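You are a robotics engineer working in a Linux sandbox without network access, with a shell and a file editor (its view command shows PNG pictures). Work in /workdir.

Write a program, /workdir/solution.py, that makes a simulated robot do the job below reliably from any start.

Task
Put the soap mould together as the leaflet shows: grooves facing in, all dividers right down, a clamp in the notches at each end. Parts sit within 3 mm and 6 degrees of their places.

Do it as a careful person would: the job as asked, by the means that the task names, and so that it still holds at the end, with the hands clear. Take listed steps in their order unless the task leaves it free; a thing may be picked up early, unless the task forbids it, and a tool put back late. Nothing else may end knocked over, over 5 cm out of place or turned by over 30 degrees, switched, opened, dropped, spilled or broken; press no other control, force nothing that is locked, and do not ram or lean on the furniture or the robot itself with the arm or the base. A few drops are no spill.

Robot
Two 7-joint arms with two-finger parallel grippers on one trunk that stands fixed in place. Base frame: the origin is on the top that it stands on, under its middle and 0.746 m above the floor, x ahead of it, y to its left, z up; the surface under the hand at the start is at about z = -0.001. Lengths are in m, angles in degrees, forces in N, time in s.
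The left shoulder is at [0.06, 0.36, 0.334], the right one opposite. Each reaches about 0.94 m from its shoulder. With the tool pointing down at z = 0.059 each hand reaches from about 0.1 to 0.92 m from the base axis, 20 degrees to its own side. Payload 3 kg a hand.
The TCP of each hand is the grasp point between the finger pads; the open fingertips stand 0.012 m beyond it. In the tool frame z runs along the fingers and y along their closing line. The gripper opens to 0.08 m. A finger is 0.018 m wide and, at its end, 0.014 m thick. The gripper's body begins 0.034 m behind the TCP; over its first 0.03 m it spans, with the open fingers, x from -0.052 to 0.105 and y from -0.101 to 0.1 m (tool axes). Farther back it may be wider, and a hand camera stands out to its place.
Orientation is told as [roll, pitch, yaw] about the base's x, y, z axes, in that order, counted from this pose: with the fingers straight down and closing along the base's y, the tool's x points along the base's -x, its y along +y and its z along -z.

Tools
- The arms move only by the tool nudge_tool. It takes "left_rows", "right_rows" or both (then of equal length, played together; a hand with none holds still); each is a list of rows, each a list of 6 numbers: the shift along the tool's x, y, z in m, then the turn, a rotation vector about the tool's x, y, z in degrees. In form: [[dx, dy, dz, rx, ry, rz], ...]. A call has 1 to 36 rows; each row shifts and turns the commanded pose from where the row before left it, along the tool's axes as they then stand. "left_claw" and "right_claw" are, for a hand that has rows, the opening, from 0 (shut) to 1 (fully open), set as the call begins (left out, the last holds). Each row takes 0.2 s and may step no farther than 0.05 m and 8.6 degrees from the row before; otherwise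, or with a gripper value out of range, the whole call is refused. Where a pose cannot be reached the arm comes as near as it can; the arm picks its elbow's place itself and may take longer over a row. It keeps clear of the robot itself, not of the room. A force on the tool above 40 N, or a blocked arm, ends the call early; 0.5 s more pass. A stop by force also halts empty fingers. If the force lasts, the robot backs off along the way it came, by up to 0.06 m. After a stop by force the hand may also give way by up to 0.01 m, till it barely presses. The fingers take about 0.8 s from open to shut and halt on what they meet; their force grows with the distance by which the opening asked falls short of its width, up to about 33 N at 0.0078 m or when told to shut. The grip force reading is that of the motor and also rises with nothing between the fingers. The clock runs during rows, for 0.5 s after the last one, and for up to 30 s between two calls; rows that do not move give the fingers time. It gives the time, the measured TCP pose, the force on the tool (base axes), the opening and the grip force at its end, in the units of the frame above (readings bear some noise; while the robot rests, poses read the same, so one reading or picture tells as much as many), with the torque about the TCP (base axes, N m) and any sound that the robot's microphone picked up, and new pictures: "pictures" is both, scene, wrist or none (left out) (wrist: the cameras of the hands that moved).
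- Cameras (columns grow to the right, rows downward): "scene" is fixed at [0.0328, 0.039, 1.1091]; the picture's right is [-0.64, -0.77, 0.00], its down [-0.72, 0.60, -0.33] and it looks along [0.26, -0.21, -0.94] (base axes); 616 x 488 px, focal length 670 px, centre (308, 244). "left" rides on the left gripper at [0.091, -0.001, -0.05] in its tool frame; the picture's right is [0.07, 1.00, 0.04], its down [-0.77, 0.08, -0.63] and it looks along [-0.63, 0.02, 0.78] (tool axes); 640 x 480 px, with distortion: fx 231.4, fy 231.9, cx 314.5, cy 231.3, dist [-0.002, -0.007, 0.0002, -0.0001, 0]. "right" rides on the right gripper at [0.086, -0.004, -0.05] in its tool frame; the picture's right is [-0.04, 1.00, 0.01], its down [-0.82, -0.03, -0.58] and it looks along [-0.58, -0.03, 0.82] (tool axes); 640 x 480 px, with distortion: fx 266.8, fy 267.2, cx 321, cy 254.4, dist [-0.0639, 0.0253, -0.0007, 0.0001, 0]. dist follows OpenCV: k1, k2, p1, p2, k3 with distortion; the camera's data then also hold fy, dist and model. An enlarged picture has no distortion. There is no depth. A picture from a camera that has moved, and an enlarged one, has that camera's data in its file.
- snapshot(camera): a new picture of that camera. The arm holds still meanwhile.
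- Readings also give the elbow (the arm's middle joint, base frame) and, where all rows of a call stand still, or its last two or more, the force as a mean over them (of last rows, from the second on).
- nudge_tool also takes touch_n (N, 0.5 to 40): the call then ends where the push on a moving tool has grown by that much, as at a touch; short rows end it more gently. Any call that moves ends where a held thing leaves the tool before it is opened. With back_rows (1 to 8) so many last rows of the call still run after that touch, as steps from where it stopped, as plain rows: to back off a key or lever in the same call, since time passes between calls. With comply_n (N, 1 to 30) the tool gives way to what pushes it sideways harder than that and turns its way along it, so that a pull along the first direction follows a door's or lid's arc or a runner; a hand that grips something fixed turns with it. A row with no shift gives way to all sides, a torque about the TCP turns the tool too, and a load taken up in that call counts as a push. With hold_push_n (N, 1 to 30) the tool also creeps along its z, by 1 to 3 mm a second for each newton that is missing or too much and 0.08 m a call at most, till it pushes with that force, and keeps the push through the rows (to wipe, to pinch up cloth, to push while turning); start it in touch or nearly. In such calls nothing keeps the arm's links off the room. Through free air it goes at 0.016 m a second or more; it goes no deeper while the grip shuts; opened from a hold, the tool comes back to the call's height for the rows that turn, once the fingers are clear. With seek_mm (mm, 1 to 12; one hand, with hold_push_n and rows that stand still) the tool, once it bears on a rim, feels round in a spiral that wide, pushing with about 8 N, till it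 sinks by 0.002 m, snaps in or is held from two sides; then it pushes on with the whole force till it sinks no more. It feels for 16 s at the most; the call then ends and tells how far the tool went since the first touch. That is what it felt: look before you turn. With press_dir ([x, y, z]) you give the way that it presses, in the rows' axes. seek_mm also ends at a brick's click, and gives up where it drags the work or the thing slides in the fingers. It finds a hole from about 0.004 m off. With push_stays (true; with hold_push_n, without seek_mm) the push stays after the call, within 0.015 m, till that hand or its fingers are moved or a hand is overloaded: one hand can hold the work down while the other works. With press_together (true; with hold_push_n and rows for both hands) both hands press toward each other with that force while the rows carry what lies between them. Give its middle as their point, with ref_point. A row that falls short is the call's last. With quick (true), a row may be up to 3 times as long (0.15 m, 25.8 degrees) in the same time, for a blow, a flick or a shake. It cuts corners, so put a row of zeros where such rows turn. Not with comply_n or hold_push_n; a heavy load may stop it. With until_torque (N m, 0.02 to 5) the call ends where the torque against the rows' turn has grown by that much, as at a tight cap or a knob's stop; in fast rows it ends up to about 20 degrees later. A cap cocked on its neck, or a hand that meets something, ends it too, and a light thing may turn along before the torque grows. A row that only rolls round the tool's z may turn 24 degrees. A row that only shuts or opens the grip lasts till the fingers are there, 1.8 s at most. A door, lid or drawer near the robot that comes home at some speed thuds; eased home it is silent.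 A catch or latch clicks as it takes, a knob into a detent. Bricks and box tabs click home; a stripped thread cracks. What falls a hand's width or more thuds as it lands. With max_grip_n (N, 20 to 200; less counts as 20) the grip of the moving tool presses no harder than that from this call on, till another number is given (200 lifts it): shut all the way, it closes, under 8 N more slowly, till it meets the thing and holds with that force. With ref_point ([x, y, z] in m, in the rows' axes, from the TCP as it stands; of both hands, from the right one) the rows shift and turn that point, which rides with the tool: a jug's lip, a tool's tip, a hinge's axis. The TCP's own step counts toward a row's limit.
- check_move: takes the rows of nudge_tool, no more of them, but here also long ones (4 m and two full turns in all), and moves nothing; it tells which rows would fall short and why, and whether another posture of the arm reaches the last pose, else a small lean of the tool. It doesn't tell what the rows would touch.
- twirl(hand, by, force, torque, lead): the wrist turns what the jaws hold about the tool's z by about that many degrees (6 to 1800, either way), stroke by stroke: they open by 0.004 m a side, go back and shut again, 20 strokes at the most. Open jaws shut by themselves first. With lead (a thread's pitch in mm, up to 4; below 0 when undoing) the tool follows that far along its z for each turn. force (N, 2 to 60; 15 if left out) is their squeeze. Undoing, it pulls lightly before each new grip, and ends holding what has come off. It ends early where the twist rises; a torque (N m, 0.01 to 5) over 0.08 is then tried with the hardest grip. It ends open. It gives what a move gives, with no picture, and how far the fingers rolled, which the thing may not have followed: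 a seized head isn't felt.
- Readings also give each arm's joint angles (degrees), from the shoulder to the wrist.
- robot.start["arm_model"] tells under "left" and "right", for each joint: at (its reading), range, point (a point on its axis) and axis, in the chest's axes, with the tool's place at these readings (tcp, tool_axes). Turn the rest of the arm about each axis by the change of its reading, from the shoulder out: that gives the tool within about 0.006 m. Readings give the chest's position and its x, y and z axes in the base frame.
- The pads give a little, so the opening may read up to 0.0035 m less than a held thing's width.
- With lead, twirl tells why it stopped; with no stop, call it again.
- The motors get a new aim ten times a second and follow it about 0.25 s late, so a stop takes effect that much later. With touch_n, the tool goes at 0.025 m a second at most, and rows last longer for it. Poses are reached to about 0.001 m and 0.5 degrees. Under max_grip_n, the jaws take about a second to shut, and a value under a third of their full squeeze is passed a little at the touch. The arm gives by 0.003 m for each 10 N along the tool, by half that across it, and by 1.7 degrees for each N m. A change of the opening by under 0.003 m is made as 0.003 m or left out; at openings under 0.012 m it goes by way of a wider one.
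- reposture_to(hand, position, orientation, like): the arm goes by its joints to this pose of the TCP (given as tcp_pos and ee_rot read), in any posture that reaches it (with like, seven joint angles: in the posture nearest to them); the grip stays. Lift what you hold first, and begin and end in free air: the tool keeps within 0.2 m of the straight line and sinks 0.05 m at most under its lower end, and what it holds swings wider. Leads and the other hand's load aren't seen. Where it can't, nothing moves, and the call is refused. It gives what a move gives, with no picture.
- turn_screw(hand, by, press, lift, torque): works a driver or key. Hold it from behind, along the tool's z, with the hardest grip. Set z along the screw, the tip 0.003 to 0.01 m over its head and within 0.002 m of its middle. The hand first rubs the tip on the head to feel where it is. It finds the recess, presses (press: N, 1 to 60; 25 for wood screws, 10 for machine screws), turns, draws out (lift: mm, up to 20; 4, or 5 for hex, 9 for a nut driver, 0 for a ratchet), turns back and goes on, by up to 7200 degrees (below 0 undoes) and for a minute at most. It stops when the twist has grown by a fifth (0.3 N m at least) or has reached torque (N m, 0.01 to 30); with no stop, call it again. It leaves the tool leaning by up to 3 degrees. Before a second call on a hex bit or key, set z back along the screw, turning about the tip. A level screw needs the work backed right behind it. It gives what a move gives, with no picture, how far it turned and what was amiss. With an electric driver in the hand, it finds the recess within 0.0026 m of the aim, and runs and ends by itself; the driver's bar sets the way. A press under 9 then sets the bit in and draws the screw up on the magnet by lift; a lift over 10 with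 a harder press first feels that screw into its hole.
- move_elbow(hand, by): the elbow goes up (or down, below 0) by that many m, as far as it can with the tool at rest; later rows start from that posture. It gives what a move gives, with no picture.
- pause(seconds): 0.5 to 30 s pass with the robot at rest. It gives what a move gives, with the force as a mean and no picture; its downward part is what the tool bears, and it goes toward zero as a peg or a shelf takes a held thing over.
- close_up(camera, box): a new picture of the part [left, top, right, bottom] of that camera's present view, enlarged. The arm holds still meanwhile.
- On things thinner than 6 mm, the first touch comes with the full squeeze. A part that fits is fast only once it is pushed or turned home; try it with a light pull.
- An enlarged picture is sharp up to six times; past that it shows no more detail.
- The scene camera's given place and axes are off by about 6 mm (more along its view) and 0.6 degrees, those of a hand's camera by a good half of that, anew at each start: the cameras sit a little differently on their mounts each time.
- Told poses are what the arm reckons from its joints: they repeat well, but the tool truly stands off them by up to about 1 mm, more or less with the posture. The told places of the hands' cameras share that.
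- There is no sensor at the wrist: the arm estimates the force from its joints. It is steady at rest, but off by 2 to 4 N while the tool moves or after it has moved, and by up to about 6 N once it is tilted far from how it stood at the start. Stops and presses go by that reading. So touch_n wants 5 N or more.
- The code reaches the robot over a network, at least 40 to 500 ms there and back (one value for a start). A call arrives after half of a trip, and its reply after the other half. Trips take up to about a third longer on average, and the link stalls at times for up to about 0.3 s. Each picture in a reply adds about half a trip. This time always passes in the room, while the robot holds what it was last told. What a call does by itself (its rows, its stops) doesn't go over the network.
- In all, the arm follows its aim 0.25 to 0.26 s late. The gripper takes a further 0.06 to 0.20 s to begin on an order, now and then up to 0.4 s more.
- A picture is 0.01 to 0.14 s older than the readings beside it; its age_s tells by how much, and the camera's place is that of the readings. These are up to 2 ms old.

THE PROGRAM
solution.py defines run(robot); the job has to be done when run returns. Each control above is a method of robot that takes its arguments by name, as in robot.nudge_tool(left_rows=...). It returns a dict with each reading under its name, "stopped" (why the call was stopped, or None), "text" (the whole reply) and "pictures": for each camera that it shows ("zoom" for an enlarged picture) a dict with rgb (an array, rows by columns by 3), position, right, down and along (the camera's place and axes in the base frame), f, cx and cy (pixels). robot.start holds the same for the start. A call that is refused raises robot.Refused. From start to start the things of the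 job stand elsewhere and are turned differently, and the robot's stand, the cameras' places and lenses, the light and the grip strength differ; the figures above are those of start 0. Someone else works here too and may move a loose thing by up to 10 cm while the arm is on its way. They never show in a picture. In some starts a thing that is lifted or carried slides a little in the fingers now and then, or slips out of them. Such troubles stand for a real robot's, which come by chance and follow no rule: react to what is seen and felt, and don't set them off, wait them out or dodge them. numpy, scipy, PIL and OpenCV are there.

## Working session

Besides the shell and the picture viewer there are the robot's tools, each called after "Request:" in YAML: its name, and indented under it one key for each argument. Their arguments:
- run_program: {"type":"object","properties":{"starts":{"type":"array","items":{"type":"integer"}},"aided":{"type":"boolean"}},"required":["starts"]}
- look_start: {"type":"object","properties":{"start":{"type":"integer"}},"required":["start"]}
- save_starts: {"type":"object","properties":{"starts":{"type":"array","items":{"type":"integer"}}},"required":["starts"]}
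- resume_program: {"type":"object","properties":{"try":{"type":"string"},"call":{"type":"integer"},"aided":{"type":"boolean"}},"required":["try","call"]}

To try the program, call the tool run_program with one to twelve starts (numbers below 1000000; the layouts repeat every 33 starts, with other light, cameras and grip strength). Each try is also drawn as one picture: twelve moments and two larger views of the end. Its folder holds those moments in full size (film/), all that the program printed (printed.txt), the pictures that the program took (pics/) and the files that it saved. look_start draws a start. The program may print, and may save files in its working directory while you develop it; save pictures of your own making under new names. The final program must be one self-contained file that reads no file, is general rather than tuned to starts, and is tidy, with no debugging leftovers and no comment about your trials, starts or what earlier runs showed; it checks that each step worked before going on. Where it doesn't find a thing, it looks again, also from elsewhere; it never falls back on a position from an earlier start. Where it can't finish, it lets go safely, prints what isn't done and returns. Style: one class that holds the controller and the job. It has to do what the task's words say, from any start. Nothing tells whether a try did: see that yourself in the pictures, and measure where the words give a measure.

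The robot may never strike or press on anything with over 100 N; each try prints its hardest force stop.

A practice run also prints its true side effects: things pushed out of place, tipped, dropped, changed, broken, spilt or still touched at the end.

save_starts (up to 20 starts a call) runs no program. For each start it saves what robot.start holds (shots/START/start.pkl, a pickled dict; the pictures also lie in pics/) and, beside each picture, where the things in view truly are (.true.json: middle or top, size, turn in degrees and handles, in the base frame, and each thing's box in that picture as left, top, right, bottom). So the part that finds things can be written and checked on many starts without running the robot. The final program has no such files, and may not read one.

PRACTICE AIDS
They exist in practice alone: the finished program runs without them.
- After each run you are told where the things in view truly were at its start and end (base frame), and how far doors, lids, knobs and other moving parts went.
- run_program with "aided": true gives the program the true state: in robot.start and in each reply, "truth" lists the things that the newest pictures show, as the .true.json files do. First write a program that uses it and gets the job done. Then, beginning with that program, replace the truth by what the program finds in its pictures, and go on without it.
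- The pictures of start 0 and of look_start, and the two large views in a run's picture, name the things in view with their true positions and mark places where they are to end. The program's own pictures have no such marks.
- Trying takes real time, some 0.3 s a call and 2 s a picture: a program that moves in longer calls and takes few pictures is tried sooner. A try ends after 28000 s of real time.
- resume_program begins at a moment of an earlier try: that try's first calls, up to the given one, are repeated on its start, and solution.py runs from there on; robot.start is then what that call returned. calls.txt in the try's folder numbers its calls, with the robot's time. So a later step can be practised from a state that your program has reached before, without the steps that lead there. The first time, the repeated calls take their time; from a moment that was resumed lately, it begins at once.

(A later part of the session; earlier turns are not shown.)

View /workdir/runs/038_start994/film.png

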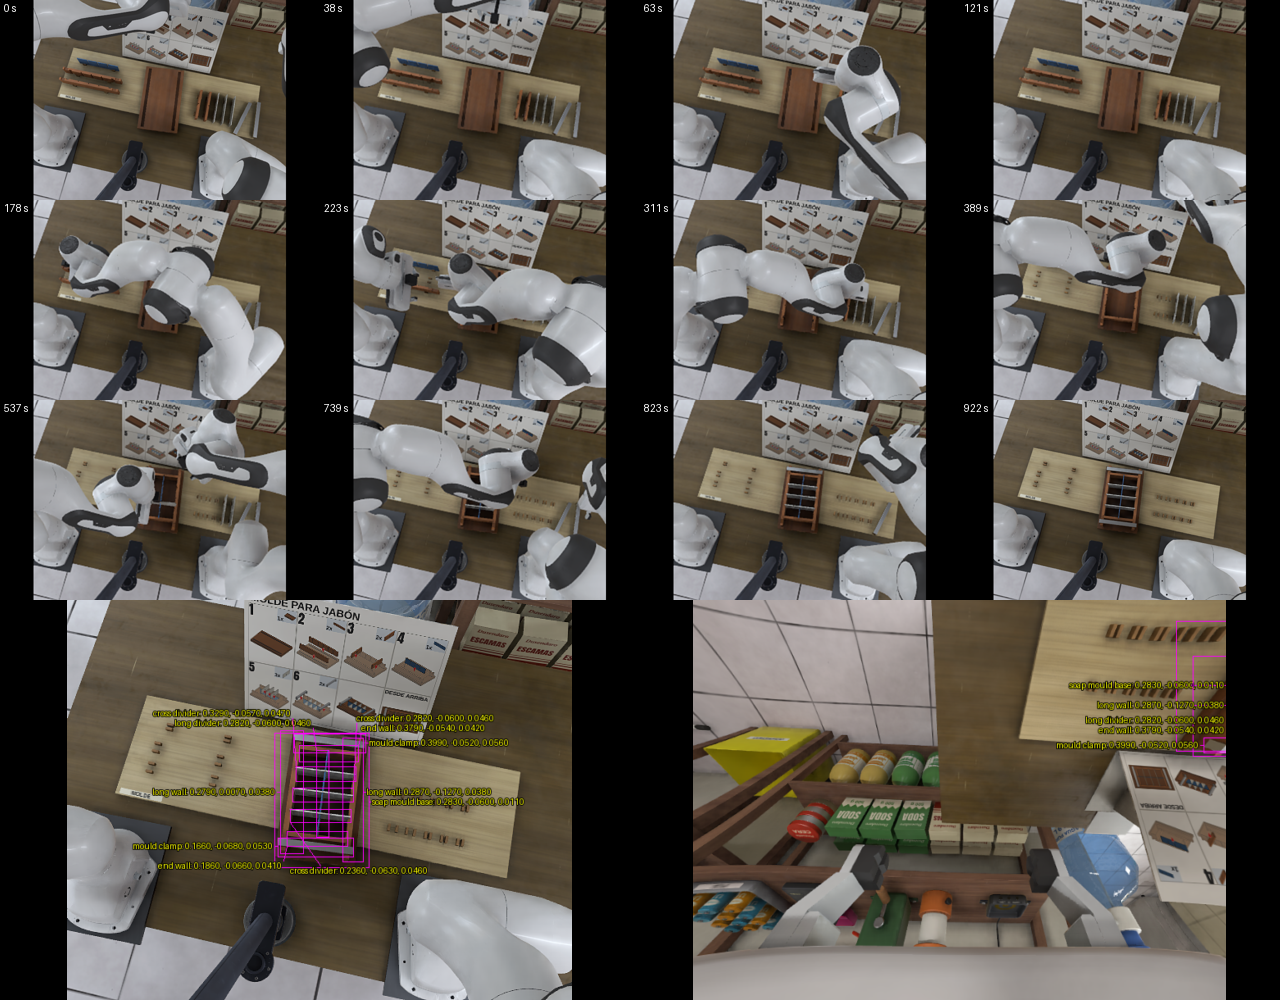

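```bash
cd /workdir && md5sum solution.py && wc -l solution.py && ls runs | tail -8 && cat mk.sh && cat dev/chk.py
```

```text
274572ec9056df37db7c80c095b98d6f  solution.py
1657 solution.py
036_start98
037_start98
038_start990
038_start991
038_start992
038_start993
038_start994
038_start995
#!/bin/bash
cd /workdir
if [ "$1" = final ]; then cat src/[a-w]_*.py | grep -v '#DBG' > solution.py; else cat src/[a-x]_*.py > solution.py; fi
python -c "import ast;ast.parse(open('solution.py').read())"; wc -l solution.py; date
"""stdin: start; then x y z yaw (mm, deg) of base, lw, ew, clamp, lw, ew, clamp, ld, cd, cd, cd"""
import sys,numpy as np
K='lw ew c lw ew c ld cd cd cd'.split()
S={'lw':[(0,-67.5,27,0),(0,67.5,27,180)],'ew':[(-97.5,0,31,-90),(97.5,0,31,90)],'c':[(-118,0,44,0),(118,0,44,0)],'ld':[(0,0,36,0)],'cd':[(x,0,36,90) for x in(-47.5,0,47.5)]}
for l in sys.stdin:
    n,*v=l.split();v=np.array(v,float).reshape(11,4);a=np.radians(v[0,3]);R=np.array([[np.cos(a),-np.sin(a),0],[np.sin(a),np.cos(a),0],[0,0,1]])
    P=(v[1:,:3]-v[0,:3])@R;G=np.array([min(S[k],key=lambda s:np.linalg.norm(p-.96*np.array(s[:3]))) for k,p in zip(K,P)])
    s=(P*G[:,:3]).sum()/(G[:,:3]**2).sum();per=np.array([360 if 'w' in k else 180 for k in K]);A=abs((v[1:,3]-v[0,3]-G[:,3]+per/2)%per-per/2)
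    print(n,'seats',len({(k,*g) for k,g in zip(K,G)}),'worst mm %.1f deg %.0f'%(np.linalg.norm(P-s*G[:,:3],axis=1).max(),A.max()))
```

Request:
run_program:
  starts: [996,997,998,999,1000,1001]

```text
start 996: the program ran to its end; ended at 1231 s after 757 calls; force stops 0; side effects: none; picture: runs/039_start996/film.png
truly, at the start (base frame, m): soap mould base middle [0.263, 0.112, 0.017], turned 171.0 degrees; long wall middle [0.279, 0.385, 0.033], turned 93.0 degrees; end wall middle [0.273, -0.106, 0.029], turned 3.0 degrees; mould clamp middle [0.273, -0.294, 0.022], turned -76.0 degrees; long wall middle [0.23, 0.382, 0.033], turned -87.0 degrees; end wall middle [0.275, -0.146, 0.029], turned -177.0 degrees; mould clamp middle [0.246, -0.367, 0.016], turned 138.0 degrees; long divider middle [0.336, 0.377, 0.034], turned -87.0 degrees; cross divider middle [0.277, -0.183, 0.034], turned 3.0 degrees; cross divider middle [0.279, -0.218, 0.034], turned 3.0 degrees; cross divider middle [0.301, -0.247, 0.033], turned 1.0 degrees; mould leaflet middle [0.526, 0.089, 0.13], turned -87.0 degrees; lantern button middle [0.842, -0.47, 0.161], slid to -0.0 (shut 0.0, open 0.005); rechargeable lantern middle [0.887, -0.498, 0.225], turned -122.0 degrees; carboy pump middle [0.921, 0.074, 0.259], slid to -0.0 (shut 0.0, open 0.03); mould parts board middle [0.294, 0.078, 0.008], turned -87.0 degrees
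truly, at the end (base frame, m): soap mould base middle [0.263, 0.112, 0.017], turned 171.0 degrees; long wall middle [0.273, 0.178, 0.044], turned 171.0 degrees; end wall middle [0.358, 0.097, 0.048], turned 81.0 degrees; mould clamp middle [0.377, 0.094, 0.061], turned 170.0 degrees; long wall middle [0.251, 0.046, 0.043], turned -9.0 degrees; end wall middle [0.167, 0.128, 0.046], turned -99.0 degrees; mould clamp middle [0.147, 0.131, 0.059], turned -9.0 degrees; long divider middle [0.262, 0.112, 0.052], turned -9.0 degrees; cross divider middle [0.308, 0.105, 0.053], turned 81.0 degrees; cross divider middle [0.216, 0.12, 0.052], turned -99.0 degrees; cross divider middle [0.262, 0.112, 0.052], turned -99.0 degrees
truly, parts that move: lantern button slides from 0 (shut) to 5 (open) mm: -0 at the start, -0 to -0 on the way, -0 at the end; carboy pump slides from 0 (shut) to 30 (open) mm: -0 at the start, -0 to -0 on the way, -0 at the end; emergency lamp crank turns from 0 (shut) to 360 (open) degrees: 0 at the start, 0 to 0 on the way, 0 at the end
Mishap: the end wall has slipped out of the fingers
Mishap: the long divider has slipped out of the fingers
Mishap: the cross divider is not where it was
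Mishap: the fingers missed the cross divider
The mould is put together.

start 997: the program ran to its end; ended at 840 s after 608 calls; force stops 0; side effects: none; picture: runs/039_start997/film.png
truly, at the start (base frame, m): soap mould base middle [0.321, -0.023, 0.011], turned -84.0 degrees; long wall middle [0.27, 0.272, 0.025], turned 101.0 degrees; end wall middle [0.328, -0.193, 0.021], turned -170.0 degrees; mould clamp middle [0.367, -0.376, 0.014], turned 93.0 degrees; long wall middle [0.224, 0.263, 0.025], turned -79.0 degrees; end wall middle [0.335, -0.23, 0.021], turned -169.0 degrees; mould clamp middle [0.41, -0.516, 0.004], turned 142.0 degrees; long divider middle [0.325, 0.272, 0.026], turned -79.0 degrees; cross divider middle [0.348, -0.256, 0.026], turned 8.0 degrees; cross divider middle [0.348, -0.297, 0.026], turned 11.0 degrees; cross divider middle [0.354, -0.331, 0.026], turned 11.0 degrees; mould leaflet middle [0.563, -0.011, 0.123], turned -78.0 degrees; carboy pump middle [0.952, 0.035, 0.253], slid to -0.0 (shut 0.0, open 0.03); mould parts board middle [0.324, -0.016, 0.002], turned -79.0 degrees
truly, at the end (base frame, m): soap mould base middle [0.321, -0.023, 0.011], turned -84.0 degrees; long wall middle [0.258, -0.03, 0.036], turned -84.0 degrees; end wall middle [0.312, 0.069, 0.04], turned -174.0 degrees; mould clamp middle [0.333, -0.134, 0.052], turned 96.0 degrees; long wall middle [0.384, -0.017, 0.036], turned 96.0 degrees; end wall middle [0.331, -0.115, 0.04], turned 6.0 degrees; mould clamp middle [0.31, 0.087, 0.052], turned -84.0 degrees; long divider middle [0.321, -0.023, 0.045], turned -84.0 degrees; cross divider middle [0.326, -0.068, 0.045], turned -174.0 degrees; cross divider middle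 [0.321, -0.023, 0.045], turned 6.0 degrees; cross divider middle [0.317, 0.021, 0.045], turned -174.0 degrees
truly, parts that move: carboy pump slides from 0 (shut) to 30 (open) mm: -0 at the start, -0 to -0 on the way, -0 at the end
Mishap: the cross divider is not where it was
The mould is put together.

start 998: the program ran to its end; ended at 1050 s after 663 calls; force stops 0; side effects: none; picture: runs/039_start998/film.png
truly, at the start (base frame, m): soap mould base middle [0.292, -0.068, 0.013], turned -93.0 degrees; long wall middle [0.327, 0.238, 0.027], turned 87.0 degrees; end wall middle [0.274, -0.25, 0.024], turned -3.0 degrees; mould clamp middle [0.194, -0.453, 0.011], turned -83.0 degrees; long wall middle [0.277, 0.24, 0.027], turned -93.0 degrees; end wall middle [0.272, -0.29, 0.024], turned 177.0 degrees; mould clamp middle [0.235, -0.536, 0.006], turned -82.0 degrees; long divider middle [0.382, 0.225, 0.028], turned -93.0 degrees; cross divider middle [0.27, -0.327, 0.028], turned -3.0 degrees; cross divider middle [0.269, -0.362, 0.028], turned -3.0 degrees; cross divider middle [0.267, -0.398, 0.028], turned -3.0 degrees; mould leaflet middle [0.544, -0.08, 0.124], turned -93.0 degrees; carboy pump middle [0.918, -0.162, 0.254], slid to -0.0 (shut 0.0, open 0.03); mould parts board middle [0.312, -0.069, 0.003], turned -93.0 degrees
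truly, at the end (base frame, m): soap mould base middle [0.293, -0.068, 0.013], turned -93.0 degrees; long wall middle [0.359, -0.072, 0.039], turned 87.0 degrees; end wall middle [0.288, -0.165, 0.043], turned -3.0 degrees; mould clamp middle [0.299, 0.048, 0.056], turned -93.0 degrees; long wall middle [0.226, -0.065, 0.039], turned -93.0 degrees; end wall middle [0.298, 0.028, 0.043], turned 177.0 degrees; mould clamp middle [0.287, -0.185, 0.056], turned -93.0 degrees; long divider middle [0.293, -0.069, 0.048], turned -93.0 degrees; cross divider middle [0.293, -0.068, 0.048], turned -3.0 degrees; cross divider middle [0.291, -0.115, 0.048], turned -2.0 degrees; cross divider middle [0.295, -0.022, 0.048], turned -2.0 degrees
truly, parts that move: carboy pump slides from 0 (shut) to 30 (open) mm: -0 at the start, -0 to -0 on the way, -0 at the end; lantern button slides from 0 (shut) to 5 (open) mm: -0 at the start, -0 to -0 on the way, -0 at the end
Mishap: the right hand doesn't get to the clamp
Mishap: the right hand doesn't get to the clamp
The mould is put together.

start 999: the program ran to its end; ended at 682 s after 575 calls; force stops 0; side effects: none; picture: runs/039_start999/film.png
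truly, at the start (base frame, m): soap mould base middle [0.278, -0.093, 0.013], turned -37.0 degrees; long wall middle [0.361, 0.189, 0.028], turned 80.0 degrees; end wall middle [0.251, -0.29, 0.024], turned -10.0 degrees; mould clamp middle [0.231, -0.481, 0.017], turned -109.0 degrees; long wall middle [0.313, 0.197, 0.028], turned -100.0 degrees; end wall middle [0.244, -0.329, 0.024], turned 170.0 degrees; mould clamp middle [0.165, -0.554, 0.012], turned -35.0 degrees; long divider middle [0.415, 0.17, 0.029], turned -100.0 degrees; cross divider middle [0.238, -0.365, 0.029], turned -10.0 degrees; cross divider middle [0.232, -0.4, 0.029], turned -10.0 degrees; cross divider middle [0.227, -0.435, 0.029], turned -10.0 degrees; mould leaflet middle [0.539, -0.152, 0.125], turned -100.0 degrees; mould parts board middle [0.311, -0.114, 0.004], turned -100.0 degrees; carboy pump middle [0.906, -0.264, 0.254], slid to -0.0 (shut 0.0, open 0.03)
truly, at the end (base frame, m): soap mould base middle [0.278, -0.093, 0.013], turned -37.0 degrees; long wall middle [0.237, -0.147, 0.04], turned -37.0 degrees; end wall middle [0.354, -0.152, 0.044], turned 53.0 degrees; mould clamp middle [0.185, -0.023, 0.057], turned -38.0 degrees; long wall middle [0.318, -0.041, 0.04], turned 143.0 degrees; end wall middle [0.201, -0.035, 0.044], turned -127.0 degrees; mould clamp middle [0.371, -0.164, 0.057], turned 143.0 degrees; long divider middle [0.278, -0.094, 0.049], turned -37.0 degrees; cross divider middle [0.277, -0.093, 0.049], turned 53.0 degrees; cross divider middle [0.24, -0.065, 0.049], turned 53.0 degrees; cross divider middle [0.315, -0.122, 0.049], turned 53.0 degrees; lantern button middle [0.711, -0.721, 0.156], slid to -0.0 (shut 0.0, open 0.005); rechargeable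 lantern middle [0.763, -0.733, 0.222], turned -102.0 degrees
truly, parts that move: carboy pump slides from 0 (shut) to 30 (open) mm: -0 at the start, -0 to -0 on the way, -0 at the end; lantern button slides from 0 (shut) to 5 (open) mm: -0 at the start, -0 to -0 on the way, -0 at the end
The mould is put together.

start 1000: the program ran to its end; ended at 751 s after 562 calls; force stops 0; side effects: none; picture: runs/039_start1000/film.png
truly, at the start (base frame, m): soap mould base middle [0.313, 0.119, 0.01], turned -90.0 degrees; long wall middle [0.333, 0.409, 0.024], turned 90.0 degrees; end wall middle [0.303, -0.054, 0.021], turned 0.0 degrees; mould clamp middle [0.317, -0.239, 0.014], turned 81.0 degrees; long wall middle [0.286, 0.409, 0.024], turned -90.0 degrees; end wall middle [0.303, -0.091, 0.021], turned 180.0 degrees; mould clamp middle [0.232, -0.326, 0.004], turned -143.0 degrees; long divider middle [0.386, 0.4, 0.025], turned -90.0 degrees; cross divider middle [0.303, -0.126, 0.025], turned 0.0 degrees; cross divider middle [0.303, -0.16, 0.025], turned 0.0 degrees; cross divider middle [0.303, -0.193, 0.025], turned 0.0 degrees; mould leaflet middle [0.57, 0.106, 0.123], turned -90.0 degrees; mould parts board middle [0.332, 0.119, 0.001], turned -90.0 degrees
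truly, at the end (base frame, m): soap mould base middle [0.313, 0.119, 0.01], turned -90.0 degrees; long wall middle [0.376, 0.119, 0.036], turned 90.0 degrees; end wall middle [0.313, 0.027, 0.039], turned 0.0 degrees; mould clamp middle [0.313, 0.009, 0.051], turned 90.0 degrees; long wall middle [0.25, 0.119, 0.036], turned -90.0 degrees; end wall middle [0.314, 0.21, 0.039], turned 180.0 degrees; mould clamp middle [0.313, 0.23, 0.051], turned -90.0 degrees; long divider middle [0.313, 0.119, 0.044], turned 90.0 degrees; cross divider middle [0.314, 0.163, 0.044], turned 179.0 degrees; cross divider middle [0.314, 0.119, 0.044], turned 180.0 degrees; cross divider middle [0.313, 0.075, 0.044], turned 0.0 degrees
truly, parts that move: carboy pump slides from 0 (shut) to 30 (open) mm: -0 at the start, -0 to -0 on the way, -0 at the end; emergency lamp crank turns from 0 (shut) to 360 (open) degrees: 0 at the start, 0 to 0 on the way, 0 at the end
The mould is put together.

start 1001: the program ran to its end; ended at 858 s after 575 calls; force stops 1, the hardest at 40 N; side effects: none; picture: runs/039_start1001/film.png
truly, at the start (base frame, m): soap mould base middle [0.3, 0.127, 0.017], turned -97.0 degrees; long wall middle [0.353, 0.44, 0.032], turned 83.0 degrees; end wall middle [0.262, -0.04, 0.028], turned -7.0 degrees; mould clamp middle [0.223, -0.228, 0.021], turned 93.0 degrees; long wall middle [0.304, 0.446, 0.032], turned -97.0 degrees; end wall middle [0.258, -0.079, 0.028], turned 173.0 degrees; mould clamp middle [0.235, -0.283, 0.021], turned 81.0 degrees; long divider middle [0.407, 0.423, 0.032], turned -97.0 degrees; cross divider middle [0.253, -0.116, 0.032], turned -7.0 degrees; cross divider middle [0.249, -0.151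, 0.032], turned -7.0 degrees; cross divider middle [0.244, -0.186, 0.032], turned -7.0 degrees; mould leaflet middle [0.544, 0.108, 0.129], turned -97.0 degrees; lantern button middle [0.767, -0.424, 0.159], slid to -0.0 (shut 0.0, open 0.005); mould parts board middle [0.315, 0.137, 0.007], turned -97.0 degrees; rechargeable lantern middle [0.813, -0.448, 0.223], turned -117.0 degrees; carboy pump middle [0.922, -0.007, 0.258], slid to -0.0 (shut 0.0, open 0.03)
truly, at the end (base frame, m): soap mould base middle [0.3, 0.127, 0.017], turned -97.0 degrees; long wall middle [0.365, 0.118, 0.043], turned 83.0 degrees; end wall middle [0.287, 0.031, 0.047], turned -7.0 degrees; mould clamp middle [0.284, 0.011, 0.06], turned 83.0 degrees; long wall middle [0.234, 0.135, 0.043], turned -97.0 degrees; end wall middle [0.312, 0.222, 0.047], turned 173.0 degrees; mould clamp middle [0.314, 0.242, 0.06], turned 83.0 degrees; long divider middle [0.3, 0.127, 0.052], turned 83.0 degrees; cross divider middle [0.305, 0.173, 0.052], turned -7.0 degrees; cross divider middle [0.293, 0.08, 0.052], turned 173.0 degrees; cross divider middle [0.299, 0.126, 0.052], turned -7.0 degrees; emergency lamp crank middle [0.743, -0.683, 0.183], turned to 0.0 degrees (shut 0.0, open 360.0)
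truly, parts that move: lantern button slides from 0 (shut) to 5 (open) mm: -0 at the start, -0 to -0 on the way, -0 at the end; carboy pump slides from 0 (shut) to 30 (open) mm: -0 at the start, -0 to -0 on the way, -0 at the end; emergency lamp crank turns from 0 (shut) to 360 (open) degrees: 0 at the start, 0 to 0 on the way, 0 at the end
Mishap: the fingers missed the clamp
The mould is put together.
```

```bash
cd /workdir && python dev/chk.py <<'E'
996 263 112 17 171 273 178 44 171 358 97 48 81 377 94 61 170 251 46 43 -9 167 128 46 -99 147 131 59 -9 262 112 52 -9 308 105 53 81 216 120 52 -99 262 112 52 -99
997 321 -23 11 -84 258 -30 36 -84 312 69 40 -174 333 -134 52 96 384 -17 36 96 331 -115 40 6 310 87 52 -84 321 -23 45 -84 326 -68 45 -174 321 -23 45 6 317 21 45 -174
998 293 -68 13 -93 359 -72 39 87 288 -165 43 -3 299 48 56 -93 226 -65 39 -93 298 28 43 177 287 -185 56 -93 293 -69 48 -93 293 -68 48 -3 291 -115 48 -2 295 -22 48 -2
999 278 -93 13 -37 237 -147 40 -37 354 -152 44 53 185 -23 57 -38 318 -41 40 143 201 -35 44 -127 371 -164 57 143 278 -94 49 -37 277 -93 49 53 240 -65 49 53 315 -122 49 53
1000 313 119 10 -90 376 119 36 90 313 27 39 0 313 9 51 90 250 119 36 -90 314 210 39 180 313 230 51 -90 313 119 44 90 314 163 44 179 314 119 44 180 313 75 44 0
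1001 300 127 17 -97 365 118 43 83 287 31 47 -7 284 11 60 83 234 135 43 -97 312 222 47 173 314 242 60 83 300 127 52 83 305 173 52 -7 293 80 52 173 299 126 52 -7
E
ls runs/039_start1001; cat runs/039_start1001/printed.txt; grep -n -i "stop\|force" runs/039_start1001/calls.txt | head; head -5 runs/039_start1001/calls.txt
```

```text
996 seats 10 worst mm 2.1 deg 1
997 seats 10 worst mm 1.0 deg 0
998 seats 10 worst mm 1.2 deg 1
999 seats 10 worst mm 1.5 deg 1
1000 seats 10 worst mm 1.2 deg 1
1001 seats 10 worst mm 2.0 deg 0
calls.txt
film
film.png
pics
printed.txt
solution.py
Mishap: the fingers missed the clamp
The mould is put together.
1 1.4 s nudge_tool
2 3.2 s nudge_tool
3 6.2 s reposture_to
4 8.7 s reposture_to
5 9.0 s close_up
```

View /workdir/runs/039_start1001/film.png

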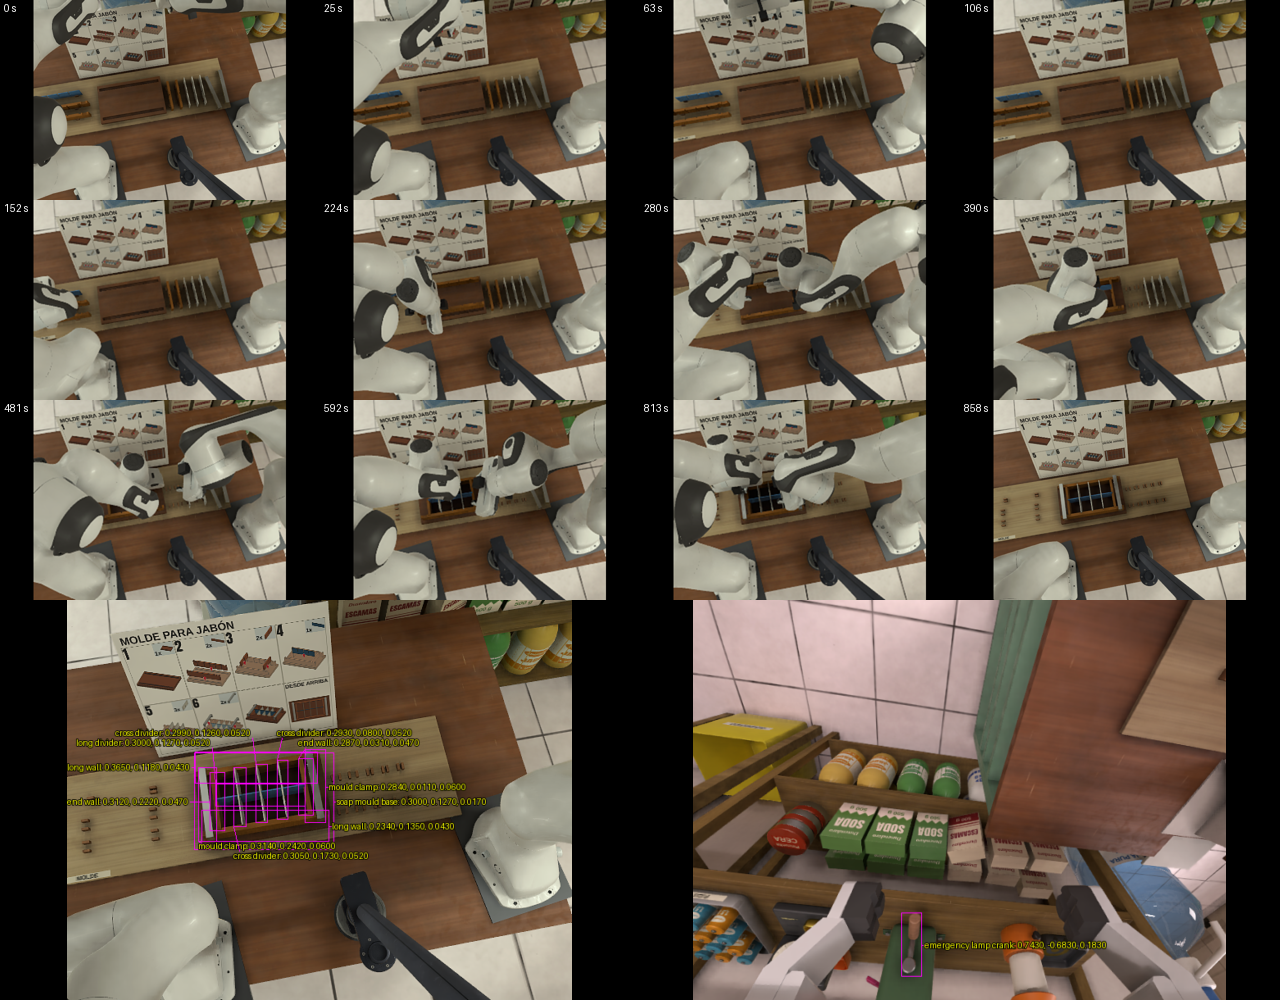

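```bash
cd /workdir && ls runs/039_start1001/pics | wc -l; ls runs/039_start1001/pics | tail -70 | grep png | tr '\n' ' '; echo; ls runs/039_start1001/film; tail -150 runs/039_start1001/calls.txt | awk '{printf "%s:%s:%s ", $1,$2,substr($4,1,5)} END{print ""}'; grep -v -E "^[0-9]+ [0-9.]+ s [a-z_]+$" runs/039_start1001/calls.txt | head
```

```text
608
555_zoom.png 556_zoom.png 557_zoom.png 558_zoom.png 561_zoom.png 575_zoom.png 576_zoom.png 577_zoom.png 578_zoom.png 580_zoom.png 581_zoom.png 582_zoom.png 583_zoom.png 585_zoom.png 586_zoom.png 587_zoom.png 588_zoom.png 590_zoom.png 591_zoom.png 592_zoom.png 593_zoom.png 595_zoom.png 596_zoom.png 597_zoom.png 598_zoom.png 604_zoom.png 605_zoom.png 606_zoom.png 607_zoom.png 611_zoom.png 613_zoom.png 616_zoom.png 618_zoom.png 620_zoom.png 622_zoom.png 
00_0s.png
01_25s.png
02_63s.png
03_106s.png
04_152s.png
05_224s.png
06_280s.png
07_390s.png
08_481s.png
09_592s.png
10_813s.png
11_858s.png
424:613.7:close 425:614.1:close 426:614.6:close 427:620.1:repos 428:622.4:repos 429:624.1:repos 430:626.6:repos 431:627.0:close 432:629.2:nudge 433:631.3:nudge 434:632.3:nudge 435:633.7:nudge 436:636.3:nudge 437:637.9:nudge 438:638.9:nudge 439:642.2:repos 440:645.2:repos 441:648.9:repos 442:649.2:close 443:654.1:repos 444:654.4:close 445:658.2:repos 446:658.5:close 447:661.5:repos 448:664.3:repos 449:664.6:close 450:666.4:repos 451:667.9:repos 452:668.2:close 453:672.3:repos 454:676.1:repos 455:676.4:close 456:681.3:repos 457:681.6:close 458:685.3:repos 459:685.6:close 460:688.6:repos 461:688.9:close 462:691.0:repos 463:691.4:close 464:694.3:repos 465:694.6:close 466:698.2:repos 467:703.9:repos 468:704.2:close 469:710.5:repos 470:710.8:close 471:713.0:nudge 472:715.0:nudge 473:716.2:nudge 474:718.2:nudge 475:720.0:nudge 476:722.2:repos 477:726.6:repos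 478:728.6:nudge 479:729.0:close 480:729.4:close 481:729.8:close 482:730.2:close 483:732.4:nudge 484:732.7:close 485:733.1:close 486:733.6:close 487:734.1:close 488:739.0:nudge 489:739.3:close 490:739.7:close 491:740.2:close 492:740.8:close 493:742.1:nudge 494:742.4:close 495:742.8:close 496:743.2:close 497:743.8:close 498:747.5:nudge 499:747.8:close 500:748.2:close 501:748.7:close 502:749.1:close 503:750.9:nudge 504:752.3:nudge 505:753.8:nudge 506:755.3:nudge 507:755.6:close 508:756.1:close 509:756.6:close 510:757.0:close 511:762.0:repos 512:767.4:repos 513:767.7:close 514:769.9:nudge 515:771.9:nudge 516:773.3:nudge 517:775.4:nudge 518:777.2:nudge 519:779.1:repos 520:781.2:repos 521:782.5:repos 522:785.3:repos 523:787.6:repos 524:789.7:repos 525:791.7:nudge 526:792.0:close 527:792.5:close 528:792.9:close 529:793.4:close 530:795.8:nudge 531:796.1:close 532:796.6:close 533:797.0:close 534:797.5:close 535:802.4:nudge 536:802.7:close 537:803.2:close 538:803.6:close 539:804.1:close 540:805.4:nudge 541:805.8:close 542:806.2:close 543:806.7:close 544:807.2:close 545:811.1:nudge 546:811.4:close 547:811.9:close 548:812.4:close 549:812.8:close 550:814.5:nudge 551:815.9:nudge 552:817.1:nudge 553:818.8:nudge 554:819.1:close 555:819.5:close 556:820.0:close 557:820.4:close 558:823.3:repos 559:826.4:repos 560:829.2:repos 561:829.7:close 562:833.2:repos 563:833.5:close 564:836.1:repos 565:838.6:repos 566:838.9:close 567:844.4:repos 568:844.7:close 569:847.6:repos 570:847.9:close 571:854.0:repos 572:854.2:close 573:857.8:repos 
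```

```bash
cd /workdir && cat src/f_take.py
```

```text
    # ---------------------------------------------------------------- taking parts

    def grips(self, kind, side=0, bite=0.019, lean=0, anywhere=False):
        """Ways to pinch a part so deep from above, or from a side so many degrees round its length.

        With a lean, the open fingers first tip the part up on its foot by that angle, from start to tool.
        """
        legs = CLAMP_LEG * MM * self.scale if kind == "clamp" else 0
        about = pose(z=legs / 2, roll=side)
        length, width, height = abs(about[:3, :3]) @ (2 * self.shapes[kind].half - (legs, 0, legs))
        bite = min(bite, height - (0.004 if legs else 0))
        foot, neck = about @ pose(z=-height / 2), carry(about, (0, 0, (height - bite) / 2))
        righting, slant = foot @ pose(roll=lean) @ inv(foot), np.radians(abs(lean))
        usual = np.array(GRIP_X[kind]) * MM * self.scale
        spots = np.linspace(0, min(0.08, length / 2 - 0.011), 6) if anywhere else usual
        for x, tilt, yaw in grid(np.unique(np.r_[spots, -spots]), (0, -10, 10, -20, 20, -32, 32), (0, 180)):
            beyond = abs(pose(pitch=tilt)[2, :3]) @ (0.007, 0, FINGERTIP)
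            tool = about @ pose(x, 0, height / 2 - bite + beyond, pitch=tilt) @ pose(yaw=yaw) @ TOOL_DOWN
            start = frame(neck - carry(righting, neck)) @ righting @ tool @ pose(z=bite / 2 * (np.cos(slant) - 1))
            yield Record(tool=tool, start=start, righting=righting, lean=lean, flat=bite == height, width=width,
                         least=max(0.001, width - (0.009 if side % 90 else 0.0035)),
                         opening=width + bite * np.sin(slant) + 0.011,
                         cost=abs(x) / 0.025 + abs(tilt) / min(8, bite / MM) + 1.5 * (x * (yaw - 90) < 0))

    def hand_room(self, tool, opening, part):
        """How far the fingers, and the rest of the hand, stay from everything but a part."""
        balls = hand_shape(opening, fine=True)
        room = self.room_around(carry(tool, balls[:, :3]), [part]) - balls[:, 3]
        fingers = balls[:, 3] < 0.002
        return room[..., fingers].min(-1), room[..., ~fingers].min(-1)

    def reach(self, hand, tool, rise):
        """A cost, and the postures at a tool pose and straight above it; None if the arm can't move between them."""
        for low in self.postures(hand, tool, room=(-0.02, 0.02)):
            high = self.posture(hand, pose(z=rise) @ tool, low, room=(0, 0.02))
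            if high is not None and abs(high - low).max() < 40:
                tight = max(0, 12 - min(joint_room(low), joint_room(high)))
                close = max(0, 0.07 - self.clearance(hand, [low, high], PARKED)[:, 1].min())
                cost = tight / 2.5 + close / 0.007 + max(0, 75 - low[3]) / 10 + abs(low[4]) / 40 + (low[2] / 70) ** 2
                return Record(cost=cost, low=low, high=high)
        return None

    def release_height(self, part, tool):
        """How far above its seat a part has to be let go for the hand to stay clear, and the hand's room there."""
        heights = np.r_[0:5:0.5, 5:22:2] * MM
        fingers, rest = self.hand_room(frame(heights[:, None] * (0, 0, 1)) @ tool,
                                       max(0.013, 2 * self.shapes[part.kind].half[1] + 0.008), part)
        for height, room in zip(heights[fingers > 0.0012], rest[fingers > 0.0012]):
            if room > 0.003:
                return height, room
        return 0.05, 0

    def plan_seat(self, hand, part, grip, seats, limit=np.inf):
        """The easiest seat for a part held at a grip, if there is one that costs less than a limit."""
        best = None
        for seat in seats:
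            for way in seat.ways:
                tool = where(self.base) @ way @ grip
                height, room = self.release_height(part, tool)
                cost = max(0, 0.02 - room) / 0.003 + height / 0.003 + 3 * seat.failures * self.random.random()
                cost += max(0, height + 0.002 - seat.narrows[-1]) / 0.0005
                if cost < limit and height < seat.narrows[-1] + 0.002:
                    bring = self.reach(hand, pose(z=height) @ tool, seat.narrows[0] + 0.05)
                    if bring and cost + bring.cost < limit:
                        limit = cost + bring.cost
                        best = Record(cost=limit, seat=seat, way=way, postures=[bring.low, bring.high])
        return best

    @staticmethod
    def grip_styles(part, direct):
        """Costs, sides, bites and leans to try; a part that lies aslant may be tipped up or taken by its corners."""
        level = -np.degrees(np.arctan2(*where(part)[2, 1:3]))
        for side in [0] if direct else [0, 90, 180, 270]:
            lean = (level - side + 180) % 360 - 180
            on_edge = side % 180 == 0 and part.kind != "clamp"
            yield 0, side, 0.019, 0
            if on_edge:
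                yield 3, side, 0.012, 0
            if on_edge and 8 < abs(lean) < 66:
                yield 2 + abs(lean) / 8, side, 0.019, lean
            if not on_edge and not direct and 3 < abs(lean) < 42:
                yield (lean / 12) ** 2, level, 0.04, 0

    def free_grips(self, part, direct):
        """The grips that point downward and have room, their costs raised where it is tight."""
        body, board = hand_shape(0)[:-4], self.table + BOARD_THICKNESS
        ground = min(self.corners(part)[:, 2].min(), board)
        for cost, *style in self.grip_styles(part, direct):
            for grip in self.grips(part.kind, *style, not direct):
                tool = where(part) @ grip.start
                own = box_distance(carry(grip.tool, body[:, :3]), np.eye(4), self.shapes[part.kind].half) - body[:, 3]
                if tool[2, 2] > -0.55 or own.min() < 0.003:
                    continue
                fingers, rest = self.hand_room(tool, grip.opening, part)
                over_pegs = (carry(tool, body[:, :3])[:, 2] - body[:, 3]).min() - board - PEG_HEIGHT
                tips = carry(tool, hand_shape(grip.opening, fine=True)[:, :3])
                grip.cost += (cost + max(0, 0.004 - fingers) / 0.0007 + max(0, 0.015 - rest, -over_pegs) / 0.003
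                              + 5 * sum(box_distance(tips, *snag).min() < 0.002 for snag in self.snags)
                              + part.failures * (1 + 3 * self.random.random()))
                if fingers < 0.002:
                    grip.opening -= min(0.0085, 0.0055 - fingers)
                    fingers, rest = self.hand_room(tool, grip.opening, part)
                if fingers > -0.0025 and rest > 0.002 and tips[:, 2].min() > ground - 0.001:
                    yield grip

    def plan_pass(self, giver, part, hold, width, seats, limit=np.inf):
        """The easiest grip for the other hand to take a held part over and seat it, if under a limit."""
        theirs, options, best = hand_shape(width + 0.008), [], None
        for grip in self.grips(part.kind):
            own = hand_shape(grip.opening)
            apart = (norm(carry(inv(hold) @ grip.tool, own[:, :3])[:, None] - theirs[:, :3], axis=2)
                     - own[:, 3:] - theirs[:, 3]).min()
            if apart > 0.008:
                cost = PASS_COST + grip.cost + max(0, 0.045 - apart) / 0.003 + part.failures * self.random.random()
                options.append((cost, grip))
        for cost, grip in sorted(options, key=lambda option: option[0])[:20]:
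            bring = cost < limit and self.plan_seat(OTHER[giver], part, grip.tool, seats, limit - cost)
            if bring:
                limit = cost + bring.cost
                best = Record(cost=limit, grip=grip)
        return best

    def plan_fetch(self, parts, seats):
        """The easiest choice of part, hand and grip: to go straight to a seat, or by way of the other hand."""
        best = None
        for direct in (True, False):
            options = [(part, grip, hand) for part in parts for grip in self.free_grips(part, direct) for hand in HANDS]
            for part, grip, hand in sorted(options, key=lambda option: option[1].cost):
                limit = best.cost - grip.cost - (0 if direct else 2) if best else np.inf
                least = 0 if direct else PASS_COST
                fetch = limit > least and self.reach(hand, where(part) @ grip.start, 0.1)
                if fetch and limit - fetch.cost > least:
                    bring = (self.plan_seat(hand, part, grip.tool, seats, limit - fetch.cost) if direct
                             else self.plan_pass(hand, part, grip.tool, grip.width, seats, limit - fetch.cost))
                    if bring:
                        best = Record(cost=grip.cost + fetch.cost + bring.cost, part=part, grip=grip, hand=hand,
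                                      over=fetch.high)
            if best and best.cost < 2 * PASS_COST:
                break
        return best

    def sight(self, hand, part):
        """Looks at a part once more from a little way off."""
        passed, before = part is self.held[OTHER[hand]], where(part)
        part.slack = slack(3, (6, 3, 3)) if passed else slack((1.5, 1.5, 0.7), (2, 0.7, 0.7))
        pictures = [self.shoot(each, [self.box_around(each, self.corners(part), 0.01)])[0]
                    for each in (HANDS if passed else [hand])]
        self.fit(pictures, [part])
        if passed and part.quality < 0.55:
            self.regain(part)
        dbg('grasp', dsave(self, 'pick', pictures), hand, part.kind, round(part.quality, 2), part.seen, dfmt(inv(before) @ where(part)))  #DBG
        distance, angle = gap(before, where(part))
        if part.quality < 0.45 or distance > 0.015 or angle > 12:
            raise RuntimeError(f"the {part.kind} is not where it was")

    def grasp(self, hand, part, grip):
        """Closes the fingers on a part that lies free or is in the other hand."""
        self.sight(hand, part)
        to_told = self.tool[hand].told @ inv(self.tool[hand].local)
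        tool = to_told @ where(part) @ grip.start
        if not any(self.glide(hand, tool @ pose(z=-0.028), opening=grip.opening, rest=3) for _ in range(2)):
            raise RuntimeError(f"the {hand} hand doesn't get to the {part.kind}")
        self.glide(hand, tool @ pose(z=0.003 * grip.flat), step=0.005 - 0.003 * grip.flat, touch_n=7)
        dbg('  grip', dfmt(grip.tool @ TOOL_DOWN), round(grip.lean), 'short', dfmt(inv(tool) @ self.told(hand)))  #DBG
        if gap(self.told(hand), tool)[0] < 0.004:
            if grip.lean:
                part.local = part.local @ grip.righting
                self.glide(hand, to_told @ where(part) @ grip.tool, step=0.004, touch_n=10)
            self.glide(hand, rest=1, opening=0)
        else:
            self.snags += [(self.told(hand) @ pose(0, side * (grip.opening / 2 + 0.007), FINGERTIP + 0.004), 0.004)
                           for side in (-1, 1)]
        dbg('  width', self.opening(hand), round(grip.width, 4), self.reading[hand + '_grasp_force'], self.reading[hand + '_ft_force'])  #DBG
        if not grip.least < self.opening(hand) < grip.width + 0.002:
            self.glide(hand, rest=1, opening=grip.opening)
            self.glide(hand, self.told(hand) @ pose(z=-0.06))
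            raise RuntimeError(f"the fingers missed the {part.kind}")
        shift = inv(grip.tool) @ inv(where(part)) @ where(self.tool[hand])
        shift = pose(shift[0, 3], 0, shift[2, 3], pitch=np.degrees(untwist(shift)[4]))
        if part is self.held[OTHER[hand]]:
            self.let_go(OTHER[hand])
        part.local, part.parent, part.width = inv(grip.tool @ shift), self.tool[hand], self.opening(hand)
        self.held[hand], part.seat, part.attempts = part, None, 0

    def let_go(self, hand, parent=None):
        """Opens the fingers a little, backs away from the part and opens them fully."""
        part, self.held[hand] = self.held[hand], None
        hang(part, parent)
        self.glide(hand, rest=2, opening=max(0.013, part.width + 0.008))
        self.glide(hand, self.told(hand) @ pose(z=-0.03), step=0.01)
        self.glide(hand, self.told(hand) @ pose(z=-0.05))
        self.glide(hand, rest=1, opening=FULL_OPENING)

    def draw_out(self, hand):
        """Raises the gripped part a little; tells whether it had to be worked loose.

        A part that is jammed askew between pegs is levered up on one end and turned back in line with its rack.
        """
        part, at_rest = self.held[hand], self.force(hand)[2]
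        home, half = where(part), self.shapes[part.kind].half

        def comes(*places):
            self.steer(hand, *places, step=0.004, rest=2)
            dbg('  pull', at_rest, self.force(hand))  #DBG
            return self.force(hand)[2] > min(-6.5, at_rest - 8)

        if comes(pose(z=0.013) @ home):
            return False
        first, askew = np.sign(self.force(hand) @ home[:3, 0] + 1e-6), skew(heading(home) - self.rack_heading)
        for end, angle in ((first, 11), (-first, 11), (first, 17), (-first, 17)) * (not self.on_base(part)):
            corner, pegs = frame(half * (end, 0, -1)), frame(half * (PEG_X * end, 0, 0))
            levered = [home @ corner @ pose(pitch=end * angle * share) @ inv(corner) for share in (0.5, 1, 1, 1)]
            turned = levered[-1] @ pegs @ pose(yaw=-np.clip(0.8 * askew, -8, 8)) @ inv(pegs)
            if comes(*levered, turned) and comes(pose(z=0.012) @ turned):
                return True
            comes(levered[-1], home)
        comes(home)
        self.let_go(hand)
        raise RuntimeError(f"the {part.kind} is stuck")

    def fetch(self, parts, seats):
        plan = self.plan_fetch(parts, seats)
        if not plan:
            self.leads = [where(self.random.choice(parts))[:3, 3]]
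            raise RuntimeError(f"no hand can take a {seats[0].kind}")
        hand, part = plan.hand, plan.part
        dbg('FETCH', part.kind, hand, round(plan.cost, 1), 'clock', self.reading['clock'], dtime())  #DBG
        self.at_work, part.home = [part], where(part)
        self.leads = [part.home[:3, 3]]
        self.travel(hand, plan.over)
        self.grasp(hand, part, plan.grip)
        was_jammed = self.draw_out(hand)
        self.glide(hand, *[pose(z=height) @ self.told(hand) for height in (0.007, 0.014, 0.087)])
        if was_jammed:
            for thing in self.things:
                if thing.kind in COUNT and not thing.parent:
                    hang(thing, self.base)
            self.review(self.corners(self.base))

    def meeting(self, giver, grip):
        """Postures of both arms from which the free hand can advance to a grip on the other's part."""
        taker, hold = OTHER[giver], inv(self.held[giver].local)
        across = unit(grip[:3, 2] - hold[:3, 2]) * SIDE[giver]
        best = None
        for _ in range(250):
            up = -grip[:3, 2] - hold[:3, 2] + 0.4 * self.random.normal(size=3)
            ahead = unit(np.cross(across, up))
            place = (pose(*(0.34, 0, 0.3, 0, -15, 0) + self.random.normal(size=6) * (0.05, 0.04, 0.05, 20, 25, 30))
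                     @ frame(np.zeros(3), np.array([ahead, across, np.cross(ahead, across)])))
            offer = self.posture(giver, place @ hold, room=(0.04, 0.05))
            if offer is None:
                continue
            ready = self.posture(taker, place @ grip @ pose(z=-0.09), None, offer, (0.04, 0.02))
            if ready is None:
                continue
            ends = [self.posture(taker, place @ grip, ready), self.posture(giver, place @ hold @ pose(z=-0.08), offer)]
            if all(end is not None for end in ends):
                room = min(25, joint_room(ends + [ready, offer]).min())
                cost = abs(np.array(ends) - [ready, offer]).max() - 2 * room
                if best is None or cost < best[0]:
                    best = cost, offer, ready
        return best and best[1:]

    def hand_over(self, giver, seats, limit):
        """Passes a part to the other hand if that costs less than a limit; tells whether it did."""
        part, taker = self.held[giver], OTHER[giver]
        plan = self.plan_pass(giver, part, inv(part.local), part.width, seats, limit)
        postures = plan and self.meeting(giver, plan.grip.tool)
        if postures:
            dbg('HANDOVER', part.kind, giver, np.round(postures).tolist(), dtime())  #DBG
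            self.travel(giver, postures[0])
            self.travel(taker, postures[1], False)
            self.grasp(taker, part, plan.grip)
        return bool(postures)
```

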